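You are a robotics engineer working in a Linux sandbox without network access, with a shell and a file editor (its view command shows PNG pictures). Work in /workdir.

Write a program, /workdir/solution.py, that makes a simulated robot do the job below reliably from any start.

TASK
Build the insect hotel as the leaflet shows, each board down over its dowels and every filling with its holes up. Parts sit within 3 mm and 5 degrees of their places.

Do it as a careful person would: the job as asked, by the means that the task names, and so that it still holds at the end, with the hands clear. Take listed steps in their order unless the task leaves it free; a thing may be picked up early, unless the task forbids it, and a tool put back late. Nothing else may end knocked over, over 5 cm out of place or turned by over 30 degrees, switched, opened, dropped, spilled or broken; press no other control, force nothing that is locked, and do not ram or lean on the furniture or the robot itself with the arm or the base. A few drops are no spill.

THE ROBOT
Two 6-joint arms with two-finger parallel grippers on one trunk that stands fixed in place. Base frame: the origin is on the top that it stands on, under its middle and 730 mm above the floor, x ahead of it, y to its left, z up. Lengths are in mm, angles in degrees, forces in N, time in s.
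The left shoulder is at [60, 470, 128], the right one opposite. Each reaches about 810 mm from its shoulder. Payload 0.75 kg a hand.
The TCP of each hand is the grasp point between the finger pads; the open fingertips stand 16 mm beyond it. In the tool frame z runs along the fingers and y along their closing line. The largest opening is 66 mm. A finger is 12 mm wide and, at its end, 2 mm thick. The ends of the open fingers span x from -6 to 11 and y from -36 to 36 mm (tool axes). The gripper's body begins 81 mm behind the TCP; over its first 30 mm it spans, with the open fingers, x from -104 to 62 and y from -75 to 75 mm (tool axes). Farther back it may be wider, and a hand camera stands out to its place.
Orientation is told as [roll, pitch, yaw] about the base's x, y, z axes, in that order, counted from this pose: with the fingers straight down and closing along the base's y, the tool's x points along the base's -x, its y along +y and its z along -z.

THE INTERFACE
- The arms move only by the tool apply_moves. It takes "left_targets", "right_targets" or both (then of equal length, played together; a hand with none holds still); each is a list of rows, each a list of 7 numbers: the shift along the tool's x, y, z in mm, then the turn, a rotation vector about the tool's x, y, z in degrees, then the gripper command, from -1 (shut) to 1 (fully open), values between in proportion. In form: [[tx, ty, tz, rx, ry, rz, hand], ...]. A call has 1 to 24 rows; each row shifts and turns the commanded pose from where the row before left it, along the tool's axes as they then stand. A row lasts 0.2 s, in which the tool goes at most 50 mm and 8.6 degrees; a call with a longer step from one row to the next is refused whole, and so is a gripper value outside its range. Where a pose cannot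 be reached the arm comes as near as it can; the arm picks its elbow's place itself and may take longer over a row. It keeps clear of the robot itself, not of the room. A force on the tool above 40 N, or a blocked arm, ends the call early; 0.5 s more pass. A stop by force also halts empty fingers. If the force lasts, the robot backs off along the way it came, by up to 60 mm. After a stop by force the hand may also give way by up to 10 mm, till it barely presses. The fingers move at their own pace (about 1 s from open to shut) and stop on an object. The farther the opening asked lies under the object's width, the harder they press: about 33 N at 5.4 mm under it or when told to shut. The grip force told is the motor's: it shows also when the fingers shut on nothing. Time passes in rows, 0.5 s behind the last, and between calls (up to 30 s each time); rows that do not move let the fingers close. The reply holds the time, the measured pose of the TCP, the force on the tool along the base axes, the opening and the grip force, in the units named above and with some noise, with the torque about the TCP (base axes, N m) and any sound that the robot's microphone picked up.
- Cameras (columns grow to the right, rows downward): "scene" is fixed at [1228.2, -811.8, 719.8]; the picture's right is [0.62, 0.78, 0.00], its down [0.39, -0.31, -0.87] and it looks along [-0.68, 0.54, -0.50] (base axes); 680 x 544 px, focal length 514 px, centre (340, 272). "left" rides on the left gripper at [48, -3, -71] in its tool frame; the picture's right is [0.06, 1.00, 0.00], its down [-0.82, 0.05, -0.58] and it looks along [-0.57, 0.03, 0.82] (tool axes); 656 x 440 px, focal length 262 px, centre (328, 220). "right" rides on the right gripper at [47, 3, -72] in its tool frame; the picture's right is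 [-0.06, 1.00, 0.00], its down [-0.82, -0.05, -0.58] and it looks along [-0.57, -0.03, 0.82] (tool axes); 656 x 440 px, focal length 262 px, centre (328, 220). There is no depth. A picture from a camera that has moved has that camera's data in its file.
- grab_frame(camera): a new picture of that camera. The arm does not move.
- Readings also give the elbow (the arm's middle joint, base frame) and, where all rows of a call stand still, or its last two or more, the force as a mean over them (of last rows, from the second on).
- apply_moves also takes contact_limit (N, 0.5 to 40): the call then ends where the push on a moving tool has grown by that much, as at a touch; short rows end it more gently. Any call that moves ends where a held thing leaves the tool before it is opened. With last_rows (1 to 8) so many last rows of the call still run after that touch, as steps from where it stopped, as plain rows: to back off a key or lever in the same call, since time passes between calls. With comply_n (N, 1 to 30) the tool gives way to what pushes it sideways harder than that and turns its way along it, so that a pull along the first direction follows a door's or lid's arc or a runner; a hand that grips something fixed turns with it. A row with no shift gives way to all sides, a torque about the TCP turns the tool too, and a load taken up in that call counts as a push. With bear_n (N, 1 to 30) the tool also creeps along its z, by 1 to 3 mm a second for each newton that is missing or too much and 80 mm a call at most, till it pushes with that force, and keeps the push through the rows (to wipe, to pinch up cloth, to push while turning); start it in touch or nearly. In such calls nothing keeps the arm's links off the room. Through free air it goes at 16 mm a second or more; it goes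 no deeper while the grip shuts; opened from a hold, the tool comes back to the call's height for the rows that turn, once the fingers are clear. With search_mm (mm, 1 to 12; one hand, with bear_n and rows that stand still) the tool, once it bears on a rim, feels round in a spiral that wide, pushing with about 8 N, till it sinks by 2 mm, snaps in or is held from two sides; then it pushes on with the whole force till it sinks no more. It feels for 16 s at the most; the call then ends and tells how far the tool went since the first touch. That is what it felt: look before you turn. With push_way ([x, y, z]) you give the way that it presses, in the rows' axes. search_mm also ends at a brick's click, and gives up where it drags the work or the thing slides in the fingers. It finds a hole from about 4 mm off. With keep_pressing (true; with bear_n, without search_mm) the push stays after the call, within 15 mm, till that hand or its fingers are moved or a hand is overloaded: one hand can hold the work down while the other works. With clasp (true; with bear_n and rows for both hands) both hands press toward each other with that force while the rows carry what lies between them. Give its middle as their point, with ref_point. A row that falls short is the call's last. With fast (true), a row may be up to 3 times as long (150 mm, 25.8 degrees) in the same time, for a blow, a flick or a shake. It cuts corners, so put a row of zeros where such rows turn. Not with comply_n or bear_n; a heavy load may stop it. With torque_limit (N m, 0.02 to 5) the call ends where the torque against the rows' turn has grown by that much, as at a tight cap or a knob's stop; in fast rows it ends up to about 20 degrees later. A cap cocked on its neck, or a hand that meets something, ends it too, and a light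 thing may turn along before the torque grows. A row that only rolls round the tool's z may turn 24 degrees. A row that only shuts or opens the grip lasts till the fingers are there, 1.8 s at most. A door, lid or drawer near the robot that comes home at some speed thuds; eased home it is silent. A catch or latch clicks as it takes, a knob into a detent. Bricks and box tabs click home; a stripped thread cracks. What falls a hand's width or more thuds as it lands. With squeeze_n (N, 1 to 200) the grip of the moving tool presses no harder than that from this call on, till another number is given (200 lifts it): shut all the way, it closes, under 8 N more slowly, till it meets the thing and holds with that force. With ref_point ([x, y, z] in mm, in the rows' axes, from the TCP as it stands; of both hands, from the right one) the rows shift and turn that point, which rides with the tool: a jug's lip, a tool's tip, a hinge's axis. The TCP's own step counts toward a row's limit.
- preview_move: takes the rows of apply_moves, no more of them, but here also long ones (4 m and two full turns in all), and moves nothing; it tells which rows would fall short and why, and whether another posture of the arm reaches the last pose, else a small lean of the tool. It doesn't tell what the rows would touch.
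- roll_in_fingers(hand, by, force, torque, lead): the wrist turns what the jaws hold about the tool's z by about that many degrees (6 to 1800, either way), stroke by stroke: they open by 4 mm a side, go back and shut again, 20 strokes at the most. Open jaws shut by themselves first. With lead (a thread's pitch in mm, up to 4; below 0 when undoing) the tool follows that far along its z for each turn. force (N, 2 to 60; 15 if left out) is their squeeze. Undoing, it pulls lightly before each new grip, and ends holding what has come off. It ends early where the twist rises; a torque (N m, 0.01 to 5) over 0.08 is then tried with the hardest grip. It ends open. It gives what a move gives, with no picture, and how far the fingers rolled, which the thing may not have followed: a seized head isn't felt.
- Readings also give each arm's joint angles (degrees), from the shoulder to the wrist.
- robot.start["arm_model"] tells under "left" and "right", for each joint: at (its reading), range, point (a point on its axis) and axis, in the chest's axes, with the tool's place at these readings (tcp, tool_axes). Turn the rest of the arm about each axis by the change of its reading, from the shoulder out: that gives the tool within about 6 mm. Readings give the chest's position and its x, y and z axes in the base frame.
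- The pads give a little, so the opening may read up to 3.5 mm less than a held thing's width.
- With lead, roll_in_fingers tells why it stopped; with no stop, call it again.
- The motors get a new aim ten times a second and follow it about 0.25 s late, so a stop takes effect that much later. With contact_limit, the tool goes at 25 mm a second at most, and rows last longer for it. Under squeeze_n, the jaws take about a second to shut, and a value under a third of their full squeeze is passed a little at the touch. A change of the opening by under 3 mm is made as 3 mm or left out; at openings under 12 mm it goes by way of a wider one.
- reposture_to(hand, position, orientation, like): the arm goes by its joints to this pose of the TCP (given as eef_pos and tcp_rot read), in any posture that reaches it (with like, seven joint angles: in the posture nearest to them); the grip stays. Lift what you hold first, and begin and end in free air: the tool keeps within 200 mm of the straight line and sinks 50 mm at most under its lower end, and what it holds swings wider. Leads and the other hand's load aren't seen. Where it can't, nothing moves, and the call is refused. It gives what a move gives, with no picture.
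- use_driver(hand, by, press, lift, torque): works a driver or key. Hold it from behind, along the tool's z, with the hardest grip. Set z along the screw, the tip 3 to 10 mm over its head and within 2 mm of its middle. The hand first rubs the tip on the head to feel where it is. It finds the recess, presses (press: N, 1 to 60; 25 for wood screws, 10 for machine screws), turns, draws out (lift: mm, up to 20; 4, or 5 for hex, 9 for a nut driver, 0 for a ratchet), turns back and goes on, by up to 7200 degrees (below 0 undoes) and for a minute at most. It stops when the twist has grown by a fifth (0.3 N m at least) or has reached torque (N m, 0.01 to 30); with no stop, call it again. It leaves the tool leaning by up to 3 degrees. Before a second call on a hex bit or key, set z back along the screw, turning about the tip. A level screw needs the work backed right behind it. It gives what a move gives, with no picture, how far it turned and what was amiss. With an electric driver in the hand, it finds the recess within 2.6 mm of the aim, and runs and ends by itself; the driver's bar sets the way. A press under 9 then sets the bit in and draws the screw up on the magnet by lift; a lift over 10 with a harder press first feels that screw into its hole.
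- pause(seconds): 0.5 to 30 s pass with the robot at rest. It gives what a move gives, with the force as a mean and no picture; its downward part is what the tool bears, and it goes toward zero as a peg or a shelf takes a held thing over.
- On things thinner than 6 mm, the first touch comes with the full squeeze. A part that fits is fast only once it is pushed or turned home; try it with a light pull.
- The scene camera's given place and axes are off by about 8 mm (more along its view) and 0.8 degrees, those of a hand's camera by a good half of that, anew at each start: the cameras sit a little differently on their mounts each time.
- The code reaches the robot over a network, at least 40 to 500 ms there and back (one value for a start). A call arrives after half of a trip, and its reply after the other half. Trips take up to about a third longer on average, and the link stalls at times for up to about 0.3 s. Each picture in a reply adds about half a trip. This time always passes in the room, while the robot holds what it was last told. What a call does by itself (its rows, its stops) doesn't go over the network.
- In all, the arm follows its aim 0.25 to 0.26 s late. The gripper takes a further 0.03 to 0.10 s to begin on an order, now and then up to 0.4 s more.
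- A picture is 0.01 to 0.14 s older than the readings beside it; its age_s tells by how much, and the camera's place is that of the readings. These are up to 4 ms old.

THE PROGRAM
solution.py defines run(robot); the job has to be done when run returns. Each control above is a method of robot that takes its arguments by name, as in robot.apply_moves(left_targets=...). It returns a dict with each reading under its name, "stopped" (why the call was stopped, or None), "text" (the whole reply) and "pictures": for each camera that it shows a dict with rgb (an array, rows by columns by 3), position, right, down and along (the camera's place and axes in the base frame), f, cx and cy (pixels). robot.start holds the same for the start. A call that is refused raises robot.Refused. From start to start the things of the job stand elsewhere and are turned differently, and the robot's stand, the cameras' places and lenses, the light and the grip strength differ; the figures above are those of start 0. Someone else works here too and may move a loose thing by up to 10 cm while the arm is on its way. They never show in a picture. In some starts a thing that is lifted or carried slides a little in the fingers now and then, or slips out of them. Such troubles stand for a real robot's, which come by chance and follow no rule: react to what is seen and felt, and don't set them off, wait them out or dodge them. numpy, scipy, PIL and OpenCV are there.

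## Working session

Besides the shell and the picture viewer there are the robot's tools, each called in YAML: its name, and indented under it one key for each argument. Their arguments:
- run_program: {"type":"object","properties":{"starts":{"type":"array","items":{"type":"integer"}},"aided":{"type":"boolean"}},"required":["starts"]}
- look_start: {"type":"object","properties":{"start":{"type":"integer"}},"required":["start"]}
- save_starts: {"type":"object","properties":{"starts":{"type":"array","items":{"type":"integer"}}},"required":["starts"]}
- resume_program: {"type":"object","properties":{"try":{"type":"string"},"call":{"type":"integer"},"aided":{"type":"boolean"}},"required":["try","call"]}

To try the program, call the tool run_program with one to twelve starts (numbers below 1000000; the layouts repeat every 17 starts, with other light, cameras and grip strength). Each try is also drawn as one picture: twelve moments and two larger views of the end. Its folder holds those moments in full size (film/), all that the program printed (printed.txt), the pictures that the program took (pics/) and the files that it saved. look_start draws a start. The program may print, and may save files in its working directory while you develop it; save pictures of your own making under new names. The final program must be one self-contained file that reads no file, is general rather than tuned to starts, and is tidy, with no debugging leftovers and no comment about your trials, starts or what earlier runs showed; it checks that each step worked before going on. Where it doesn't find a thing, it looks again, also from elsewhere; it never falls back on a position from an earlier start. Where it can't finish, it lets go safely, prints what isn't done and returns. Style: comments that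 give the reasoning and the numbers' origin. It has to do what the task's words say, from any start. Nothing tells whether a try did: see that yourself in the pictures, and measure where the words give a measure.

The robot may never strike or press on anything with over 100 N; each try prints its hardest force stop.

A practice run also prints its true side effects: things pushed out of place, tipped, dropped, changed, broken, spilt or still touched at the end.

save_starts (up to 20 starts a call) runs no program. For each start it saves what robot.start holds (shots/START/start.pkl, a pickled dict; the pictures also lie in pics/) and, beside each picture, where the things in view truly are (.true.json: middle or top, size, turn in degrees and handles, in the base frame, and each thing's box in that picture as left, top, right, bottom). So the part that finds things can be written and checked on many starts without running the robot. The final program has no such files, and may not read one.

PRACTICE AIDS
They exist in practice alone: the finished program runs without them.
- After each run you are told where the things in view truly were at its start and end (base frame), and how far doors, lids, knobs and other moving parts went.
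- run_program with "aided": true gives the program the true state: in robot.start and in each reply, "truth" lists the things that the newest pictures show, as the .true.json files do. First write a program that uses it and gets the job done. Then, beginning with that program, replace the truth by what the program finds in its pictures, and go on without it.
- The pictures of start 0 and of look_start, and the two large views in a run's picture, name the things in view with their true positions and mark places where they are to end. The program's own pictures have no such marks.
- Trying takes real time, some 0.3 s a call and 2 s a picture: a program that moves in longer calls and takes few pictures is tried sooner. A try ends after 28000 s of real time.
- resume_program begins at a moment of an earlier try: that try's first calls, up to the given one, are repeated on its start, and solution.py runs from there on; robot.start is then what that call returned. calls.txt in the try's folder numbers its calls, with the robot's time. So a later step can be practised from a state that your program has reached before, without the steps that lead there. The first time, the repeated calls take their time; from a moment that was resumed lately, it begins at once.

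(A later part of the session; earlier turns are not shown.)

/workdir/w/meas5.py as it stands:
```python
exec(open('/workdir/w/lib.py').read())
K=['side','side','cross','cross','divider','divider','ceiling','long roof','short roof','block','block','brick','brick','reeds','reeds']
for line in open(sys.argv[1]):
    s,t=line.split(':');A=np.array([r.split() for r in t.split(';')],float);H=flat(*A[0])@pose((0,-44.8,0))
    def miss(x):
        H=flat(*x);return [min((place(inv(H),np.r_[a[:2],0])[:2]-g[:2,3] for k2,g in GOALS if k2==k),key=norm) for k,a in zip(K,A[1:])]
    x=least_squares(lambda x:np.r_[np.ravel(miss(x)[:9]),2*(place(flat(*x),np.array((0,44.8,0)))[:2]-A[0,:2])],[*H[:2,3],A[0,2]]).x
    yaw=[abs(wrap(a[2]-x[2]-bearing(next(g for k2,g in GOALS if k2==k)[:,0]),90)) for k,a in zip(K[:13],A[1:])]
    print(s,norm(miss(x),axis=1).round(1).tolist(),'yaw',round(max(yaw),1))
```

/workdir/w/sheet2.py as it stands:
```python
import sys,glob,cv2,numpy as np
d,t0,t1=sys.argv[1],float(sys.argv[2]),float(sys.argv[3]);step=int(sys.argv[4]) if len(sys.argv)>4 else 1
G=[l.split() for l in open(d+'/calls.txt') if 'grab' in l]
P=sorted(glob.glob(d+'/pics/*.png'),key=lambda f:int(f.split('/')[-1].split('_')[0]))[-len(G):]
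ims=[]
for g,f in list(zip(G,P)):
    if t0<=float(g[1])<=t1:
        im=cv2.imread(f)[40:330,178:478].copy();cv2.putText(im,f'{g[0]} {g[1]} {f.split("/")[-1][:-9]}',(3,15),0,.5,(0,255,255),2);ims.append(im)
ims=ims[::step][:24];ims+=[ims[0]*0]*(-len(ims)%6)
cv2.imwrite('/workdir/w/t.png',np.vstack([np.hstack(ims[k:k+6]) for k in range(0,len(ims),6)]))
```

run_program:
  starts: [539,541,547,548,550,551,552,553,554,556,557,558]

```text
start 539: the program ran to its end; ended at 1485 s after 629 calls; force stops 0; side effects: none; picture: runs/052_start539/film.png
truly, at the start (base frame, mm): hotel back board middle [523.0, -50.0, 12.0], turned 85.0 degrees; hotel side board middle [613.0, -353.0, 37.0], turned 91.0 degrees; hotel side board middle [445.0, -356.0, 37.0], turned 91.0 degrees; hotel cross board middle [529.0, -354.0, 37.0], turned 91.0 degrees; hotel cross board middle [697.0, -351.0, 37.0], turned 91.0 degrees; hotel divider middle [629.0, -221.0, 37.0], turned 91.0 degrees; hotel divider middle [519.0, -222.0, 37.0], turned 91.0 degrees; hotel ceiling board middle [571.0, -354.0, 37.0], turned 91.0 degrees; long roof board middle [487.0, -355.0, 41.0], turned 91.0 degrees; short roof board middle [655.0, -352.0, 41.0], turned 91.0 degrees; drilled nest block middle [529.0, 167.0, 34.0], turned -13.0 degrees; drilled nest block middle [542.0, 382.0, 34.0], turned -51.0 degrees; clay nest brick middle [678.0, 260.0, 34.0], turned 44.0 degrees; clay nest brick middle [471.0, 300.0, 34.0], turned 62.0 degrees; reed bundle middle [612.0, 399.0, 34.0], turned 150.0 degrees; reed bundle middle [728.0, 135.0, 25.0], turned -78.0 degrees
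truly, at the end (base frame, mm): hotel back board middle [437.0, 6.0, 12.0], turned -1.0 degrees; hotel side board middle [370.0, -44.0, 40.0], turned -91.0 degrees; hotel side board middle [502.0, -46.0, 40.0], turned 89.0 degrees; hotel cross board middle [436.0, -105.0, 40.0], turned -1.0 degrees; hotel cross board middle [436.0, -39.0, 40.0], turned -1.0 degrees; hotel divider middle [437.0, -6.0, 40.0], turned 89.0 degrees; hotel divider middle [436.0, -72.0, 40.0], turned 89.0 degrees; hotel ceiling board middle [572.0, -353.0, 37.0], turned 91.0 degrees; long roof board middle [488.0, -355.0, 41.0], turned 91.0 degrees; short roof board middle [616.0, -353.0, 15.0], turned 91.0 degrees; drilled nest block middle [529.0, 167.0, 34.0], turned -13.0 degrees; drilled nest block middle [542.0, 382.0, 34.0], turned -51.0 degrees; clay nest brick middle [678.0, 260.0, 34.0], turned 44.0 degrees; clay nest brick middle [471.0, 300.0, 34.0], turned 62.0 degrees; reed bundle middle [612.0, 399.0, 34.0], turned 150.0 degrees; reed bundle middle [728.0, 135.0, 25.0], turned -78.0 degrees
Setback with 3 parts built in: the cross does not show in the fingers as it should
Setback with 5 parts built in: the divider does not show where it was
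Setback with 6 parts built in: the hotel does not show where it was
Setback with 6 parts built in: the hotel does not show where it was
Setback with 6 parts built in: the hotel does not show where it was
Setback with 6 parts built in: the hotel does not show where it was
Setback with 6 parts built in: the hotel does not show where it was
Setback with 6 parts built in: the hotel does not show where it was
Setback with 6 parts built in: the hotel does not show where it was
Setback with 6 parts built in: the hotel does not show where it was
Setback with 6 parts built in: the hotel does not show where it was
Setback with 6 parts built in: the hotel does not show where it was
Setback with 6 parts built in: the hotel does not show where it was
Setback with 6 parts built in: the hotel does not show where it was
Setback with 6 parts built in: the hotel does not show where it was
Setback with 6 parts built in: the hotel does not show where it was
Setback with 6 parts built in: the hotel does not show where it was
Setback with 6 parts built in: the hotel does not show where it was
Setback with 6 parts built in: the hotel does not show where it was
Setback with 6 parts built in: the hotel does not show where it was
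Setback with 6 parts built in: the hotel does not show where it was
Setback with 6 parts built in: the hotel does not show where it was
Setback with 6 parts built in: the hotel does not show where it was
Setback with 6 parts built in: the hotel does not show where it was
Setback with 6 parts built in: the hotel does not show where it was
Setback with 6 parts built in: the hotel does not show where it was
Not done: the hotel does not show where it was; not built in: ceiling, long roof, short roof, block, block, brick, brick, reeds, reeds, reeds, reeds, log

start 541: the program ran to its end; ended at 1881 s after 948 calls; force stops 0; side effects: none; picture: runs/052_start541/film.png
truly, at the start (base frame, mm): hotel back board middle [604.0, 32.0, 12.0], turned 7.0 degrees; hotel side board middle [572.0, -298.0, 37.0], turned 95.0 degrees; hotel side board middle [405.0, -312.0, 37.0], turned 95.0 degrees; hotel cross board middle [489.0, -305.0, 37.0], turned 95.0 degrees; hotel cross board middle [656.0, -290.0, 37.0], turned 95.0 degrees; hotel divider middle [579.0, -165.0, 37.0], turned 95.0 degrees; hotel divider middle [469.0, -174.0, 37.0], turned 95.0 degrees; hotel ceiling board middle [530.0, -301.0, 37.0], turned 95.0 degrees; long roof board middle [447.0, -308.0, 41.0], turned 95.0 degrees; short roof board middle [614.0, -294.0, 41.0], turned 95.0 degrees; drilled nest block middle [676.0, 337.0, 30.0], turned 176.0 degrees; drilled nest block middle [520.0, 413.0, 34.0], turned 94.0 degrees; clay nest brick middle [649.0, 464.0, 32.0], turned 83.0 degrees; clay nest brick middle [429.0, 353.0, 34.0], turned -144.0 degrees; reed bundle middle [454.0, 451.0, 34.0], turned -64.0 degrees; reed bundle middle [675.0, 255.0, 25.0], turned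 163.0 degrees
truly, at the end (base frame, mm): hotel back board middle [471.0, 53.0, 12.0], turned 109.0 degrees; hotel side board middle [498.0, 132.0, 40.0], turned -161.0 degrees; hotel side board middle [540.0, 6.0, 40.0], turned -161.0 degrees; hotel cross board middle [576.0, 88.0, 40.0], turned 108.0 degrees; hotel cross board middle [513.0, 67.0, 40.0], turned 109.0 degrees; hotel divider middle [482.0, 57.0, 40.0], turned -161.0 degrees; hotel divider middle [545.0, 78.0, 40.0], turned -161.0 degrees; hotel ceiling board middle [450.0, 46.0, 40.0], turned 109.0 degrees; long roof board middle [421.0, -8.0, 44.0], turned 154.0 degrees; short roof board middle [397.0, 76.0, 44.0], turned 63.0 degrees; drilled nest block middle [556.0, 46.0, 37.0], turned 109.0 degrees; drilled nest block middle [470.0, 88.0, 37.0], turned 19.0 degrees; clay nest brick middle [479.0, 21.0, 37.0], turned -71.0 degrees; clay nest brick middle [505.0, 30.0, 37.0], turned 109.0 degrees; reed bundle middle [527.0, 92.0, 37.0], turned -96.0 degrees; reed bundle middle [552.0, 100.0, 37.0], turned 143.0 degrees
Setback with 0 parts built in: the right arm stopped: stopped in row 3 (right hand): the held thing left the tool; the commanded pose is now the measured one
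The insect hotel is built.

start 547: the program ran to its end; ended at 1834 s after 939 calls; force stops 0; side effects: none; picture: runs/052_start547/film.png
truly, at the start (base frame, mm): hotel back board middle [509.0, -101.0, 12.0], turned 96.0 degrees; hotel side board middle [574.0, -427.0, 37.0], turned 88.0 degrees; hotel side board middle [406.0, -421.0, 37.0], turned 88.0 degrees; hotel cross board middle [490.0, -424.0, 37.0], turned 88.0 degrees; hotel cross board middle [658.0, -429.0, 37.0], turned 88.0 degrees; hotel divider middle [596.0, -295.0, 37.0], turned 88.0 degrees; hotel divider middle [486.0, -292.0, 37.0], turned 88.0 degrees; hotel ceiling board middle [532.0, -425.0, 37.0], turned 88.0 degrees; long roof board middle [448.0, -423.0, 41.0], turned 88.0 degrees; short roof board middle [616.0, -428.0, 41.0], turned 88.0 degrees; drilled nest block middle [621.0, 166.0, 34.0], turned 113.0 degrees; drilled nest block middle [470.0, 309.0, 34.0], turned 149.0 degrees; clay nest brick middle [619.0, 324.0, 34.0], turned 30.0 degrees; clay nest brick middle [397.0, 231.0, 34.0], turned 98.0 degrees; reed bundle middle [686.0, 246.0, 13.0], turned 87.0 degrees; reed bundle middle [554.0, 76.0, 25.0], turned 149.0 degrees
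truly, at the end (base frame, mm): hotel back board middle [426.0, -66.0, 12.0], turned 109.0 degrees; hotel side board middle [496.0, -112.0, 40.0], turned 19.0 degrees; hotel side board middle [453.0, 13.0, 40.0], turned 19.0 degrees; hotel cross board middle [531.0, -29.0, 40.0], turned 109.0 degrees; hotel cross board middle [469.0, -51.0, 40.0], turned 110.0 degrees; hotel divider middle [500.0, -40.0, 40.0], turned 20.0 degrees; hotel divider middle [437.0, -62.0, 40.0], turned 20.0 degrees; hotel ceiling board middle [406.0, -73.0, 40.0], turned 110.0 degrees; long roof board middle [378.0, -127.0, 44.0], turned -26.0 degrees; short roof board middle [352.0, -43.0, 44.0], turned 64.0 degrees; drilled nest block middle [511.0, -72.0, 37.0], turned 109.0 degrees; drilled nest block middle [425.0, -31.0, 37.0], turned 110.0 degrees; clay nest brick middle [460.0, -88.0, 37.0], turned -70.0 degrees; clay nest brick middle [435.0, -97.0, 37.0], turned -71.0 degrees; reed bundle middle [472.0, -2.0, 37.0], turned 144.0 degrees; reed bundle middle [507.0, -18.0, 37.0], turned 143.0 degrees
Setback with 3 parts built in: the cross needs another grip
Setback with 10 parts built in: the block does not show where it was
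The insect hotel is built.

start 548: the program ran to its end; ended at 1730 s after 1062 calls; force stops 0; side effects: none; picture: runs/052_start548/film.png
truly, at the start (base frame, mm): hotel back board middle [403.0, -2.0, 12.0], turned -29.0 degrees; hotel side board middle [179.0, -266.0, 37.0], turned 43.0 degrees; hotel side board middle [65.0, -144.0, 37.0], turned 43.0 degrees; hotel cross board middle [122.0, -205.0, 37.0], turned 43.0 degrees; hotel cross board middle [237.0, -327.0, 37.0], turned 43.0 degrees; hotel divider middle [288.0, -189.0, 37.0], turned 43.0 degrees; hotel divider middle [213.0, -109.0, 37.0], turned 43.0 degrees; hotel ceiling board middle [151.0, -235.0, 37.0], turned 43.0 degrees; long roof board middle [93.0, -174.0, 41.0], turned 43.0 degrees; short roof board middle [208.0, -297.0, 41.0], turned 43.0 degrees; drilled nest block middle [657.0, 74.0, 34.0], turned -133.0 degrees; drilled nest block middle [674.0, 321.0, 34.0], turned -83.0 degrees; clay nest brick middle [715.0, 226.0, 34.0], turned -70.0 degrees; clay nest brick middle [574.0, 317.0, 34.0], turned -96.0 degrees; reed bundle middle [704.0, 140.0, 34.0], turned -177.0 degrees; reed bundle middle [541.0, 163.0, 34.0], turned -175.0 degrees
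truly, at the end (base frame, mm): hotel back board middle [387.0, -35.0, 12.0], turned -118.0 degrees; hotel side board middle [310.0, -70.0, 40.0], turned -27.0 degrees; hotel side board middle [372.0, 47.0, 40.0], turned -28.0 degrees; hotel cross board middle [288.0, 16.0, 40.0], turned 62.0 degrees; hotel cross board middle [347.0, -14.0, 40.0], turned 63.0 degrees; hotel divider middle [318.0, 1.0, 40.0], turned 152.0 degrees; hotel divider middle [376.0, -30.0, 40.0], turned -27.0 degrees; hotel ceiling board middle [405.0, -45.0, 40.0], turned 62.0 degrees; long roof board middle [465.0, -30.0, 44.0], turned 107.0 degrees; short roof board middle [420.0, -105.0, 44.0], turned 17.0 degrees; drilled nest block middle [333.0, 31.0, 37.0], turned -118.0 degrees; drilled nest block middle [361.0, -59.0, 37.0], turned -118.0 degrees; clay nest brick middle [379.0, 6.0, 37.0], turned -117.0 degrees; clay nest brick middle [402.0, -6.0, 37.0], turned -117.0 degrees; reed bundle middle [298.0, -10.0, 37.0], turned 122.0 degrees; reed bundle middle [309.0, -47.0, 37.0], turned 157.0 degrees
The insect hotel is built.

start 550: the program ran to its end; ended at 1981 s after 1065 calls; force stops 0; side effects: none; picture: runs/052_start550/film.png
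truly, at the start (base frame, mm): hotel back board middle [537.0, -46.0, 12.0], turned 93.0 degrees; hotel side board middle [612.0, -358.0, 37.0], turned 89.0 degrees; hotel side board middle [444.0, -354.0, 37.0], turned 89.0 degrees; hotel cross board middle [528.0, -356.0, 37.0], turned 89.0 degrees; hotel cross board middle [696.0, -360.0, 37.0], turned 89.0 degrees; hotel divider middle [633.0, -226.0, 37.0], turned 89.0 degrees; hotel divider middle [523.0, -224.0, 37.0], turned 89.0 degrees; hotel ceiling board middle [570.0, -357.0, 37.0], turned 89.0 degrees; long roof board middle [486.0, -355.0, 41.0], turned 89.0 degrees; short roof board middle [654.0, -359.0, 41.0], turned 89.0 degrees; drilled nest block middle [705.0, 124.0, 30.0], turned 108.0 degrees; drilled nest block middle [624.0, 388.0, 34.0], turned 143.0 degrees; clay nest brick middle [495.0, 387.0, 34.0], turned -155.0 degrees; clay nest brick middle [490.0, 262.0, 34.0], turned 126.0 degrees; reed bundle middle [408.0, 360.0, 13.0], turned -94.0 degrees; reed bundle middle [563.0, 105.0, 25.0], turned -142.0 degrees
truly, at the end (base frame, mm): hotel back board middle [464.0, 14.0, 12.0], turned 50.0 degrees; hotel side board middle [461.0, -69.0, 40.0], turned -40.0 degrees; hotel side board middle [545.0, 33.0, 40.0], turned 140.0 degrees; hotel cross board middle [549.0, -56.0, 40.0], turned 50.0 degrees; hotel cross board middle [498.0, -15.0, 40.0], turned 51.0 degrees; hotel divider middle [473.0, 7.0, 40.0], turned 141.0 degrees; hotel divider middle [524.0, -35.0, 40.0], turned 141.0 degrees; hotel ceiling board middle [447.0, 28.0, 40.0], turned 51.0 degrees; long roof board middle [386.0, 25.0, 44.0], turned 95.0 degrees; short roof board middle [445.0, 89.0, 44.0], turned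 5.0 degrees; drilled nest block middle [493.0, 33.0, 37.0], turned 51.0 degrees; drilled nest block middle [502.0, -62.0, 37.0], turned 140.0 degrees; clay nest brick middle [441.0, -11.0, 37.0], turned -129.0 degrees; clay nest brick middle [461.0, -27.0, 37.0], turned 51.0 degrees; reed bundle middle [544.0, 8.0, 37.0], turned -92.0 degrees; reed bundle middle [547.0, -30.0, 37.0], turned -161.0 degrees
Setback with 11 parts built in: the left arm stopped: stopped in row 7 (left hand): the held thing left the tool; the commanded pose is now the measured one
The insect hotel is built.

start 551: the program ran to its end; ended at 1917 s after 913 calls; force stops 0; side effects: none; picture: runs/052_start551/film.png
truly, at the start (base frame, mm): hotel back board middle [333.0, 17.0, 12.0], turned 38.0 degrees; hotel side board middle [188.0, -271.0, 37.0], turned 47.0 degrees; hotel side board middle [65.0, -156.0, 37.0], turned 47.0 degrees; hotel cross board middle [126.0, -214.0, 37.0], turned 47.0 degrees; hotel cross board middle [249.0, -328.0, 37.0], turned 47.0 degrees; hotel divider middle [291.0, -187.0, 37.0], turned 47.0 degrees; hotel divider middle [211.0, -112.0, 37.0], turned 47.0 degrees; hotel ceiling board middle [157.0, -242.0, 37.0], turned 47.0 degrees; long roof board middle [96.0, -185.0, 41.0], turned 47.0 degrees; short roof board middle [218.0, -300.0, 41.0], turned 47.0 degrees; drilled nest block middle [579.0, 16.0, 30.0], turned -137.0 degrees; drilled nest block middle [640.0, 292.0, 34.0], turned 114.0 degrees; clay nest brick middle [481.0, 320.0, 25.0], turned -137.0 degrees; clay nest brick middle [564.0, 254.0, 34.0], turned -135.0 degrees; reed bundle middle [660.0, 153.0, 34.0], turned 48.0 degrees; reed bundle middle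 [515.0, 184.0, 34.0], turned 133.0 degrees
truly, at the end (base frame, mm): hotel back board middle [325.0, -4.0, 12.0], turned 81.0 degrees; hotel side board middle [385.0, 53.0, 40.0], turned 171.0 degrees; hotel side board middle [365.0, -78.0, 40.0], turned 171.0 degrees; hotel cross board middle [434.0, -21.0, 40.0], turned 81.0 degrees; hotel cross board middle [369.0, -11.0, 40.0], turned 81.0 degrees; hotel divider middle [402.0, -17.0, 40.0], turned -9.0 degrees; hotel divider middle [336.0, -6.0, 40.0], turned -9.0 degrees; hotel ceiling board middle [304.0, -1.0, 40.0], turned -99.0 degrees; long roof board middle [252.0, -35.0, 44.0], turned 126.0 degrees; short roof board middle [270.0, 51.0, 44.0], turned 36.0 degrees; drilled nest block middle [341.0, 27.0, 37.0], turned 171.0 degrees; drilled nest block middle [397.0, -50.0, 37.0], turned 81.0 degrees; clay nest brick middle [318.0, -36.0, 37.0], turned 81.0 degrees; clay nest brick middle [344.0, -40.0, 37.0], turned -99.0 degrees; reed bundle middle [395.0, 33.0, 37.0], turned 23.0 degrees; reed bundle middle [423.0, 26.0, 37.0], turned 115.0 degrees
Setback with 6 parts built in: the right arm stopped: stopped in row 5 (right hand): the held thing left the tool; the commanded pose is now the measured one
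Setback with 6 parts built in: the right arm stopped: stopped in row 6 (right hand): the held thing left the tool; the commanded pose is now the measured one
Setback with 9 parts built in: the left arm stopped: stopped in row 9 (left hand): the held thing left the tool; the commanded pose is now the measured one
The insect hotel is built.

start 552: the program ran to its end; ended at 1608 s after 904 calls; force stops 0; side effects: none; picture: runs/052_start552/film.png
truly, at the start (base frame, mm): hotel back board middle [377.0, -12.0, 12.0], turned 27.0 degrees; hotel side board middle [179.0, -278.0, 37.0], turned 44.0 degrees; hotel side board middle [63.0, -156.0, 37.0], turned 44.0 degrees; hotel cross board middle [121.0, -217.0, 37.0], turned 44.0 degrees; hotel cross board middle [237.0, -339.0, 37.0], turned 44.0 degrees; hotel divider middle [287.0, -200.0, 37.0], turned 44.0 degrees; hotel divider middle [211.0, -120.0, 37.0], turned 44.0 degrees; hotel ceiling board middle [150.0, -248.0, 37.0], turned 44.0 degrees; long roof board middle [92.0, -187.0, 41.0], turned 44.0 degrees; short roof board middle [208.0, -308.0, 41.0], turned 44.0 degrees; drilled nest block middle [575.0, 59.0, 34.0], turned 56.0 degrees; drilled nest block middle [652.0, 284.0, 34.0], turned 51.0 degrees; clay nest brick middle [743.0, 243.0, 34.0], turned -109.0 degrees; clay nest brick middle [528.0, 279.0, 34.0], turned 47.0 degrees; reed bundle middle [626.0, 157.0, 34.0], turned 134.0 degrees; reed bundle middle [476.0, 97.0, 13.0], turned 130.0 degrees
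truly, at the end (base frame, mm): hotel back board middle [359.0, -41.0, 12.0], turned 77.0 degrees; hotel side board middle [423.0, 12.0, 40.0], turned 167.0 degrees; hotel side board middle [394.0, -117.0, 40.0], turned 167.0 degrees; hotel cross board middle [467.0, -65.0, 40.0], turned 77.0 degrees; hotel cross board middle [403.0, -50.0, 40.0], turned 78.0 degrees; hotel divider middle [435.0, -58.0, 40.0], turned -12.0 degrees; hotel divider middle [370.0, -43.0, 40.0], turned -12.0 degrees; hotel ceiling board middle [338.0, -36.0, 40.0], turned 77.0 degrees; long roof board middle [285.0, -67.0, 44.0], turned 123.0 degrees; short roof board middle [308.0, 18.0, 44.0], turned 32.0 degrees; drilled nest block middle [377.0, -11.0, 37.0], turned -12.0 degrees; drilled nest block middle [428.0, -91.0, 37.0], turned -12.0 degrees; clay nest brick middle [350.0, -74.0, 37.0], turned -102.0 degrees; clay nest brick middle [376.0, -78.0, 37.0], turned -102.0 degrees; reed bundle middle [452.0, -42.0, 37.0], turned 112.0 degrees; reed bundle middle [431.0, -9.0, 37.0], turned -45.0 degrees
Setback with 0 parts built in: the right arm stopped: stopped in row 6 (right hand): the held thing left the tool; the commanded pose is now the measured one
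The insect hotel is built.

start 553: the program ran to its end; ended at 1751 s after 1000 calls; force stops 0; side effects: none; picture: runs/052_start553/film.png
truly, at the start (base frame, mm): hotel back board middle [510.0, -11.0, 12.0], turned 90.0 degrees; hotel side board middle [621.0, -346.0, 37.0], turned 94.0 degrees; hotel side board middle [453.0, -357.0, 37.0], turned 94.0 degrees; hotel cross board middle [537.0, -351.0, 37.0], turned 94.0 degrees; hotel cross board middle [705.0, -341.0, 37.0], turned 94.0 degrees; hotel divider middle [631.0, -213.0, 37.0], turned 94.0 degrees; hotel divider middle [521.0, -220.0, 37.0], turned 94.0 degrees; hotel ceiling board middle [579.0, -349.0, 37.0], turned 94.0 degrees; long roof board middle [495.0, -354.0, 41.0], turned 94.0 degrees; short roof board middle [663.0, -344.0, 41.0], turned 94.0 degrees; drilled nest block middle [683.0, 157.0, 34.0], turned -96.0 degrees; drilled nest block middle [556.0, 370.0, 34.0], turned 19.0 degrees; clay nest brick middle [479.0, 389.0, 34.0], turned 60.0 degrees; clay nest brick middle [428.0, 261.0, 32.0], turned 23.0 degrees; reed bundle middle [658.0, 275.0, 34.0], turned 93.0 degrees; reed bundle middle [594.0, 211.0, 34.0], turned -53.0 degrees
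truly, at the end (base frame, mm): hotel back board middle [448.0, 24.0, 12.0], turned 52.0 degrees; hotel side board middle [448.0, -59.0, 40.0], turned -38.0 degrees; hotel side board middle [529.0, 44.0, 40.0], turned -38.0 degrees; hotel cross board middle [536.0, -44.0, 40.0], turned 52.0 degrees; hotel cross board middle [484.0, -3.0, 40.0], turned 52.0 degrees; hotel divider middle [458.0, 17.0, 40.0], turned 142.0 degrees; hotel divider middle [510.0, -24.0, 40.0], turned 142.0 degrees; hotel ceiling board middle [432.0, 37.0, 40.0], turned 52.0 degrees; long roof board middle [370.0, 32.0, 44.0], turned 97.0 degrees; short roof board middle [428.0, 99.0, 44.0], turned 7.0 degrees; drilled nest block middle [489.0, -51.0, 37.0], turned -128.0 degrees; drilled nest block middle [477.0, 43.0, 37.0], turned -38.0 degrees; clay nest brick middle [448.0, -17.0, 37.0], turned 52.0 degrees; clay nest brick middle [427.0, -1.0, 37.0], turned -128.0 degrees; reed bundle middle [533.0, -18.0, 37.0], turned 64.0 degrees; reed bundle middle [550.0, 4.0, 37.0], turned -72.0 degrees
Setback with 1 parts built in: a finger came down on something at the hotel
Setback with 15 parts built in: the left arm does not reach
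The insect hotel is built.

start 554: the program ran to its end; ended at 1800 s after 968 calls; force stops 0; side effects: none; picture: runs/052_start554/film.png
truly, at the start (base frame, mm): hotel back board middle [581.0, -27.0, 12.0], turned 62.0 degrees; hotel side board middle [621.0, -367.0, 37.0], turned 93.0 degrees; hotel side board middle [453.0, -376.0, 37.0], turned 93.0 degrees; hotel cross board middle [537.0, -372.0, 37.0], turned 93.0 degrees; hotel cross board middle [705.0, -363.0, 37.0], turned 93.0 degrees; hotel divider middle [632.0, -235.0, 37.0], turned 93.0 degrees; hotel divider middle [522.0, -240.0, 37.0], turned 93.0 degrees; hotel ceiling board middle [579.0, -370.0, 37.0], turned 93.0 degrees; long roof board middle [495.0, -374.0, 41.0], turned 93.0 degrees; short roof board middle [663.0, -365.0, 41.0], turned 93.0 degrees; drilled nest block middle [558.0, 215.0, 34.0], turned 103.0 degrees; drilled nest block middle [570.0, 363.0, 34.0], turned 94.0 degrees; clay nest brick middle [681.0, 351.0, 34.0], turned -66.0 degrees; clay nest brick middle [421.0, 282.0, 30.0], turned 169.0 degrees; reed bundle middle [472.0, 328.0, 34.0], turned 84.0 degrees; reed bundle middle [729.0, 181.0, 25.0], turned 141.0 degrees
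truly, at the end (base frame, mm): hotel back board middle [499.0, 2.0, 12.0], turned 114.0 degrees; hotel side board middle [573.0, -38.0, 40.0], turned 24.0 degrees; hotel side board middle [519.0, 82.0, 40.0], turned -156.0 degrees; hotel cross board middle [601.0, 47.0, 40.0], turned 114.0 degrees; hotel cross board middle [541.0, 20.0, 40.0], turned 114.0 degrees; hotel divider middle [510.0, 6.0, 40.0], turned -156.0 degrees; hotel divider middle [570.0, 33.0, 40.0], turned -156.0 degrees; hotel ceiling board middle [480.0, -7.0, 40.0], turned 114.0 degrees; long roof board middle [455.0, -64.0, 44.0], turned 159.0 degrees; short roof board middle [423.0, 18.0, 44.0], turned 69.0 degrees; drilled nest block middle [584.0, 2.0, 37.0], turned 24.0 degrees; drilled nest block middle [496.0, 36.0, 37.0], turned 24.0 degrees; clay nest brick middle [534.0, -19.0, 37.0], turned -66.0 degrees; clay nest brick middle [510.0, -29.0, 37.0], turned -66.0 degrees; reed bundle middle [550.0, 45.0, 37.0], turned 76.0 degrees; reed bundle middle [539.0, 71.0, 37.0], turned 147.0 degrees
Setback with 1 parts built in: the right arm stopped: stopped in row 4 (right hand): the held thing left the tool; the commanded pose is now the measured one
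Setback with 1 parts built in: the right arm stopped: out of reach
Setback with 3 parts built in: the cross needs another grip
Setback with 10 parts built in: the block does not show where it was
The insect hotel is built.

start 556: the program ran to its end; ended at 1892 s after 1006 calls; force stops 0; side effects: none; picture: runs/052_start556/film.png
truly, at the start (base frame, mm): hotel back board middle [523.0, -50.0, 12.0], turned 85.0 degrees; hotel side board middle [613.0, -353.0, 37.0], turned 91.0 degrees; hotel side board middle [445.0, -356.0, 37.0], turned 91.0 degrees; hotel cross board middle [529.0, -354.0, 37.0], turned 91.0 degrees; hotel cross board middle [697.0, -351.0, 37.0], turned 91.0 degrees; hotel divider middle [629.0, -221.0, 37.0], turned 91.0 degrees; hotel divider middle [519.0, -222.0, 37.0], turned 91.0 degrees; hotel ceiling board middle [571.0, -354.0, 37.0], turned 91.0 degrees; long roof board middle [487.0, -355.0, 41.0], turned 91.0 degrees; short roof board middle [655.0, -352.0, 41.0], turned 91.0 degrees; drilled nest block middle [529.0, 167.0, 34.0], turned -13.0 degrees; drilled nest block middle [542.0, 382.0, 34.0], turned -51.0 degrees; clay nest brick middle [678.0, 260.0, 34.0], turned 44.0 degrees; clay nest brick middle [471.0, 300.0, 34.0], turned 62.0 degrees; reed bundle middle [612.0, 399.0, 34.0], turned 150.0 degrees; reed bundle middle [728.0, 135.0, 25.0], turned -78.0 degrees
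truly, at the end (base frame, mm): hotel back board middle [478.0, -27.0, 12.0], turned 114.0 degrees; hotel side board middle [552.0, -66.0, 40.0], turned 24.0 degrees; hotel side board middle [498.0, 54.0, 40.0], turned 24.0 degrees; hotel cross board middle [579.0, 19.0, 40.0], turned 114.0 degrees; hotel cross board middle [519.0, -8.0, 40.0], turned 114.0 degrees; hotel divider middle [489.0, -22.0, 40.0], turned -156.0 degrees; hotel divider middle [549.0, 5.0, 40.0], turned -156.0 degrees; hotel ceiling board middle [459.0, -35.0, 40.0], turned 114.0 degrees; long roof board middle [434.0, -92.0, 44.0], turned 159.0 degrees; short roof board middle [402.0, -10.0, 44.0], turned 69.0 degrees; drilled nest block middle [563.0, -26.0, 37.0], turned 24.0 degrees; drilled nest block middle [475.0, 9.0, 37.0], turned -66.0 degrees; clay nest brick middle [490.0, -58.0, 37.0], turned -66.0 degrees; clay nest brick middle [514.0, -46.0, 37.0], turned 114.0 degrees; reed bundle middle [530.0, 17.0, 37.0], turned 119.0 degrees; reed bundle middle [518.0, 42.0, 37.0], turned -122.0 degrees
Setback with 15 parts built in: the reeds needs another grip
Setback with 16 parts built in: the reeds has slid too far in the fingers
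The insect hotel is built.

start 557: the program ran to its end; ended at 1928 s after 1004 calls; force stops 0; side effects: none; picture: runs/052_start557/film.png
truly, at the start (base frame, mm): hotel back board middle [355.0, 24.0, 12.0], turned 39.0 degrees; hotel side board middle [165.0, -275.0, 37.0], turned 44.0 degrees; hotel side board middle [47.0, -155.0, 37.0], turned 44.0 degrees; hotel cross board middle [106.0, -215.0, 37.0], turned 44.0 degrees; hotel cross board middle [224.0, -335.0, 37.0], turned 44.0 degrees; hotel divider middle [271.0, -195.0, 37.0], turned 44.0 degrees; hotel divider middle [194.0, -117.0, 37.0], turned 44.0 degrees; hotel ceiling board middle [135.0, -245.0, 37.0], turned 44.0 degrees; long roof board middle [76.0, -185.0, 41.0], turned 44.0 degrees; short roof board middle [194.0, -305.0, 41.0], turned 44.0 degrees; drilled nest block middle [582.0, 27.0, 32.0], turned 104.0 degrees; drilled nest block middle [663.0, 322.0, 34.0], turned 78.0 degrees; clay nest brick middle [713.0, 192.0, 34.0], turned 124.0 degrees; clay nest brick middle [518.0, 301.0, 34.0], turned 136.0 degrees; reed bundle middle [693.0, 85.0, 13.0], turned 45.0 degrees; reed bundle middle [513.0, 168.0, 34.0], turned -43.0 degrees
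truly, at the end (base frame, mm): hotel back board middle [313.0, -7.0, 12.0], turned 43.0 degrees; hotel side board middle [396.0, 0.0, 40.0], turned -47.0 degrees; hotel side board middle [299.0, -90.0, 40.0], turned 133.0 degrees; hotel cross board middle [388.0, -89.0, 40.0], turned 43.0 degrees; hotel cross board middle [343.0, -40.0, 40.0], turned -137.0 degrees; hotel divider middle [366.0, -65.0, 40.0], turned 132.0 degrees; hotel divider middle [321.0, -16.0, 40.0], turned 133.0 degrees; hotel ceiling board middle [298.0, 8.0, 40.0], turned 43.0 degrees; long roof board middle [237.0, 13.0, 44.0], turned 88.0 degrees; short roof board middle [304.0, 70.0, 44.0], turned 177.0 degrees; drilled nest block middle [345.0, 7.0, 37.0], turned 133.0 degrees; drilled nest block middle [341.0, -88.0, 37.0], turned 43.0 degrees; clay nest brick middle [286.0, -29.0, 37.0], turned 43.0 degrees; clay nest brick middle [305.0, -48.0, 37.0], turned 43.0 degrees; reed bundle middle [390.0, -22.0, 37.0], turned -37.0 degrees; reed bundle middle [409.0, -44.0, 37.0], turned -75.0 degrees
The insect hotel is built.

start 558: the program ran to its end; ended at 1999 s after 979 calls; force stops 0; side effects: none; picture: runs/052_start558/film.png
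truly, at the start (base frame, mm): hotel back board middle [604.0, 32.0, 12.0], turned 7.0 degrees; hotel side board middle [572.0, -298.0, 37.0], turned 95.0 degrees; hotel side board middle [405.0, -312.0, 37.0], turned 95.0 degrees; hotel cross board middle [489.0, -305.0, 37.0], turned 95.0 degrees; hotel cross board middle [656.0, -290.0, 37.0], turned 95.0 degrees; hotel divider middle [579.0, -165.0, 37.0], turned 95.0 degrees; hotel divider middle [469.0, -174.0, 37.0], turned 95.0 degrees; hotel ceiling board middle [530.0, -301.0, 37.0], turned 95.0 degrees; long roof board middle [447.0, -308.0, 41.0], turned 95.0 degrees; short roof board middle [614.0, -294.0, 41.0], turned 95.0 degrees; drilled nest block middle [676.0, 337.0, 30.0], turned 176.0 degrees; drilled nest block middle [520.0, 413.0, 34.0], turned 94.0 degrees; clay nest brick middle [649.0, 464.0, 32.0], turned 83.0 degrees; clay nest brick middle [429.0, 353.0, 34.0], turned -144.0 degrees; reed bundle middle [454.0, 451.0, 34.0], turned -64.0 degrees; reed bundle middle [675.0, 255.0, 25.0], turned 163.0 degrees
truly, at the end (base frame, mm): hotel back board middle [435.0, 24.0, 12.0], turned 125.0 degrees; hotel side board middle [514.0, -1.0, 40.0], turned -145.0 degrees; hotel side board middle [438.0, 107.0, 40.0], turned -145.0 degrees; hotel cross board middle [525.0, 88.0, 40.0], turned 125.0 degrees; hotel cross board middle [471.0, 50.0, 40.0], turned 125.0 degrees; hotel divider middle [445.0, 31.0, 40.0], turned -145.0 degrees; hotel divider middle [498.0, 69.0, 40.0], turned -145.0 degrees; hotel ceiling board middle [418.0, 11.0, 40.0], turned 125.0 degrees; long roof board middle [404.0, -49.0, 44.0], turned 170.0 degrees; short roof board middle [357.0, 25.0, 44.0], turned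 80.0 degrees; drilled nest block middle [517.0, 42.0, 37.0], turned 125.0 degrees; drilled nest block middle [425.0, 58.0, 37.0], turned 35.0 degrees; clay nest brick middle [649.0, 464.0, 32.0], turned 83.0 degrees; clay nest brick middle [470.0, 9.0, 37.0], turned 124.0 degrees; reed bundle middle [454.0, 451.0, 34.0], turned -64.0 degrees; reed bundle middle [675.0, 255.0, 25.0], turned 163.0 degrees
Setback with 0 parts built in: the right arm stopped: stopped in row 3 (right hand): the held thing left the tool; the commanded pose is now the measured one
Setback with 7 parts built in: the right arm stopped: stopped in row 5 (right hand): the held thing left the tool; the commanded pose is now the measured one
Setback with 7 parts built in: the right arm stopped: stopped in row 6 (right hand): the held thing left the tool; the commanded pose is now the measured one
Setback with 11 parts built in: the fingertips cannot get there
Setback with 11 parts built in: the fingertips cannot get there
Setback with 11 parts built in: the fingertips cannot get there
Setback with 11 parts built in: the fingertips cannot get there
Setback with 11 parts built in: the fingertips cannot get there
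Setback with 11 parts built in: the fingertips cannot get there
Setback with 11 parts built in: the fingertips cannot get there
Setback with 11 parts built in: the fingertips cannot get there
Setback with 11 parts built in: the fingertips cannot get there
Setback with 11 parts built in: the fingertips cannot get there
Setback with 11 parts built in: the fingertips cannot get there
Setback with 11 parts built in: the fingertips cannot get there
Setback with 11 parts built in: the fingertips cannot get there
Setback with 11 parts built in: the fingertips cannot get there
Setback with 11 parts built in: the fingertips cannot get there
Setback with 11 parts built in: the fingertips cannot get there
Setback with 11 parts built in: the fingertips cannot get there
Setback with 11 parts built in: the fingertips cannot get there
Setback with 11 parts built in: the fingertips cannot get there
Setback with 11 parts built in: the fingertips cannot get there
Setback with 11 parts built in: the fingertips cannot get there
Setback with 11 parts built in: the fingertips cannot get there
Setback with 11 parts built in: the fingertips cannot get there
Setback with 11 parts built in: the fingertips cannot get there
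Not done: the fingertips cannot get there; not built in: brick, brick, reeds, reeds, reeds, reeds, log
```

```bash
cd /workdir && export OMP_NUM_THREADS=1 OPENBLAS_NUM_THREADS=1 && cat > w/end052.txt <<'E'
541:471 53 109;498 132 -161;540 6 -161;576 88 108;513 67 109;482 57 -161;545 78 -161;450 46 109;421 -8 154;397 76 63;556 46 109;470 88 19;479 21 -71;505 30 109;527 92 0;552 100 0
547:426 -66 109;496 -112 19;453 13 19;531 -29 109;469 -51 110;500 -40 20;437 -62 20;406 -73 110;378 -127 -26;352 -43 64;511 -72 109;425 -31 110;460 -88 -70;435 -97 -71;472 -2 0;507 -18 0
548:387 -35 -118;310 -70 -27;372 47 -28;288 16 62;347 -14 63;318 1 152;376 -30 -27;405 -45 62;465 -30 107;420 -105 17;333 31 -118;361 -59 -118;379 6 -117;402 -6 -117;298 -10 0;309 -47 0
550:464 14 50;461 -69 -40;545 33 140;549 -56 50;498 -15 51;473 7 141;524 -35 141;447 28 51;386 25 95;445 89 5;493 33 51;502 -62 140;441 -11 -129;461 -27 51;544 8 0;547 -30 0
551:325 -4 81;385 53 171;365 -78 171;434 -21 81;369 -11 81;402 -17 -9;336 -6 -9;304 -1 -99;252 -35 126;270 51 36;341 27 171;397 -50 81;318 -36 81;344 -40 -99;395 33 0;423 26 0
552:359 -41 77;423 12 167;394 -117 167;467 -65 77;403 -50 78;435 -58 -12;370 -43 -12;338 -36 77;285 -67 123;308 18 32;377 -11 -12;428 -91 -12;350 -74 -102;376 -78 -102;452 -42 0;431 -9 0
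553:448 24 52;448 -59 -38;529 44 -38;536 -44 52;484 -3 52;458 17 142;510 -24 142;432 37 52;370 32 97;428 99 7;489 -51 -128;477 43 -38;448 -17 52;427 -1 -128;533 -18 0;550 4 0
554:499 2 114;573 -38 24;519 82 -156;601 47 114;541 20 114;510 6 -156;570 33 -156;480 -7 114;455 -64 159;423 18 69;584 2 24;496 36 24;534 -19 -66;510 -29 -66;550 45 0;539 71 0
556:478 -27 114;552 -66 24;498 54 24;579 19 114;519 -8 114;489 -22 -156;549 5 -156;459 -35 114;434 -92 159;402 -10 69;563 -26 24;475 9 -66;490 -58 -66;514 -46 114;530 17 0;518 42 0
557:313 -7 43;396 0 -47;299 -90 133;388 -89 43;343 -40 -137;366 -65 132;321 -16 133;298 8 43;237 13 88;304 70 177;345 7 133;341 -88 43;286 -29 43;305 -48 43;390 -22 0;409 -44 0
558:435 24 125;514 -1 -145;438 107 -145;525 88 125;471 50 125;445 31 -145;498 69 -145;418 11 125;404 -49 170;357 25 80;517 42 125;425 58 35;470 9 124;470 9 124;454 451 0;675 255 0
E
python3 w/meas5.py w/end052.txt; cat w/ends.py; python3 - <<'E'
import glob,cv2,numpy as np
rows=[]
for s in (541,547,548,550,551,552,553,554,556,557):
    P=sorted(glob.glob(f'/workdir/runs/052_start{s}/pics/*.png'),key=lambda f:int(f.split('/')[-1].split('_')[0]))
    ims=[]
    for f in (P[-3],P[-1]):
        im=cv2.imread(f)[0:290,138:518].copy();cv2.putText(im,f'{s} {f.split("/")[-1][:-4]}',(3,15),0,.5,(0,255,255),2);ims.append(im)
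    rows.append(np.hstack(ims))
cv2.imwrite('/workdir/w/end0.png',np.vstack([np.hstack(rows[k:k+2]) for k in range(0,10,2)]))
E
python3 w/sheet2.py runs/052_start539 850 1010 1 && cp w/t.png w/t1.png; python3 w/sheet2.py runs/052_start558 1380 1520 1 && cp w/t.png w/t2.png; sed -n '/def locate/,/def confirm/p' src/60_job.py
```

```text
541 [0.4, 0.6, 0.3, 0.4, 0.4, 0.5, 0.8, 0.4, 0.7, 0.9, 1.5, 0.8, 0.5, 1.4, 1.0] yaw 0.6
547 [0.6, 0.5, 0.3, 0.4, 0.3, 0.5, 0.3, 1.3, 0.0, 0.7, 1.6, 1.3, 0.9, 1.3, 1.1] yaw 0.7
548 [0.8, 0.3, 0.6, 0.3, 0.3, 0.3, 0.3, 0.6, 0.4, 0.7, 0.3, 0.5, 1.6, 1.4, 1.2] yaw 0.8
550 [0.1, 0.2, 0.5, 0.8, 0.3, 0.4, 0.6, 0.6, 0.6, 1.3, 1.5, 1.0, 1.4, 1.5, 1.2] yaw 0.5
551 [0.2, 0.7, 0.5, 0.2, 0.8, 0.5, 0.1, 0.1, 0.2, 0.8, 1.2, 0.6, 1.0, 1.4, 1.7] yaw 0.1
552 [0.4, 0.6, 0.2, 0.7, 0.1, 0.7, 0.4, 0.6, 0.1, 0.8, 1.0, 1.3, 0.8, 0.4, 1.1] yaw 0.6
553 [0.3, 0.8, 0.3, 0.6, 0.4, 0.3, 0.3, 0.4, 0.4, 1.2, 1.1, 0.6, 0.2, 1.3, 1.1] yaw 0.0
554 [0.4, 0.6, 0.6, 0.8, 0.4, 0.5, 0.1, 0.2, 0.5, 1.2, 0.8, 2.0, 1.2, 0.6, 0.7] yaw 0.0
556 [0.5, 0.6, 0.4, 0.4, 0.1, 0.2, 0.4, 0.3, 0.2, 1.1, 0.9, 0.5, 0.9, 1.2, 0.2] yaw 0.2
557 [0.2, 0.5, 0.4, 0.4, 0.6, 0.1, 0.5, 0.6, 0.3, 0.7, 1.2, 1.6, 1.0, 1.2, 1.2] yaw 0.8
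558 [0.7, 0.1, 0.1, 0.4, 0.6, 0.3, 0.7, 0.3, 0.3, 0.4, 0.6, 5.3, 5.3, 337.6, 238.4] yaw 1.4
import sys,glob,cv2,numpy as np
run=sys.argv[1];dirs=sorted(glob.glob(f'/workdir/runs/{run}_start*'));tiles=[]
for d in dirs:
    P=sorted(glob.glob(d+'/pics/*_left.png'),key=lambda f:int(f.split('/')[-1].split('_')[0]))
    # the last picture in which the hotel's green roof and red ceiling are large
    best=None
    for f in P[-22:]:
        im=cv2.imread(f);b,g,r=[im[...,k].astype(float) for k in range(3)]
        green=(g>1.2*r)&(g>1.2*b)&(g>30)
        red=(r>1.9*g)&(r>70)
        if green[20:300,158:498].sum()>900 and red[20:300,158:498].sum()>2500: best=f,im
    f,im=best or (P[-1],cv2.imread(P[-1]))
    t=cv2.resize(im[20:300,158:498],None,fx=1.4,fy=1.4,interpolation=cv2.INTER_CUBIC);cv2.putText(t,d[-3:]+' '+f.split('/')[-1],(5,18),0,.55,(255,0,255),2);tiles.append(t)
for k in range(0,len(tiles),6):
    T=tiles[k:k+6];T+=[0*T[0]]*(6-len(T));cv2.imwrite(f'/workdir/w/end{k//6}.png',np.vstack([np.hstack(T[:3]),np.hstack(T[3:])]))
    def locate(self, thing):
        """Finds the hotel or the leaflet anew."""
        centre = place(thing.T, thing.shape.solids[0].centre)
        for arm, distance, swing in itertools.product((self.arm, self.left, self.right), (300, 420), (0, 35, -35)):
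            T = arm.vantage(centre, distance + 100 * (thing is self.leaflet), self.scene() + self.clutter(), swing)
            if T is None or self.arm.held:
                continue
            self.use(arm)
            arm.gap = WIDE
            arm.travel(T, self.scene() + self.clutter())
            if thing is self.leaflet:
                T, score = find_leaflet([arm.look()], thing.T, 130, 21)
                found = score > 12
            else:
                fit = hunt(thing, arm.look(), self.scene())
                T, found = fit.T, fit.share > 0.5 and fit.count > 40
            if found:
                thing.T = T
                return
        raise Trouble(f'the {thing.kind} is not to be found')

    # --- Taking and putting down ---

    def confirm(self, arm, part):
```

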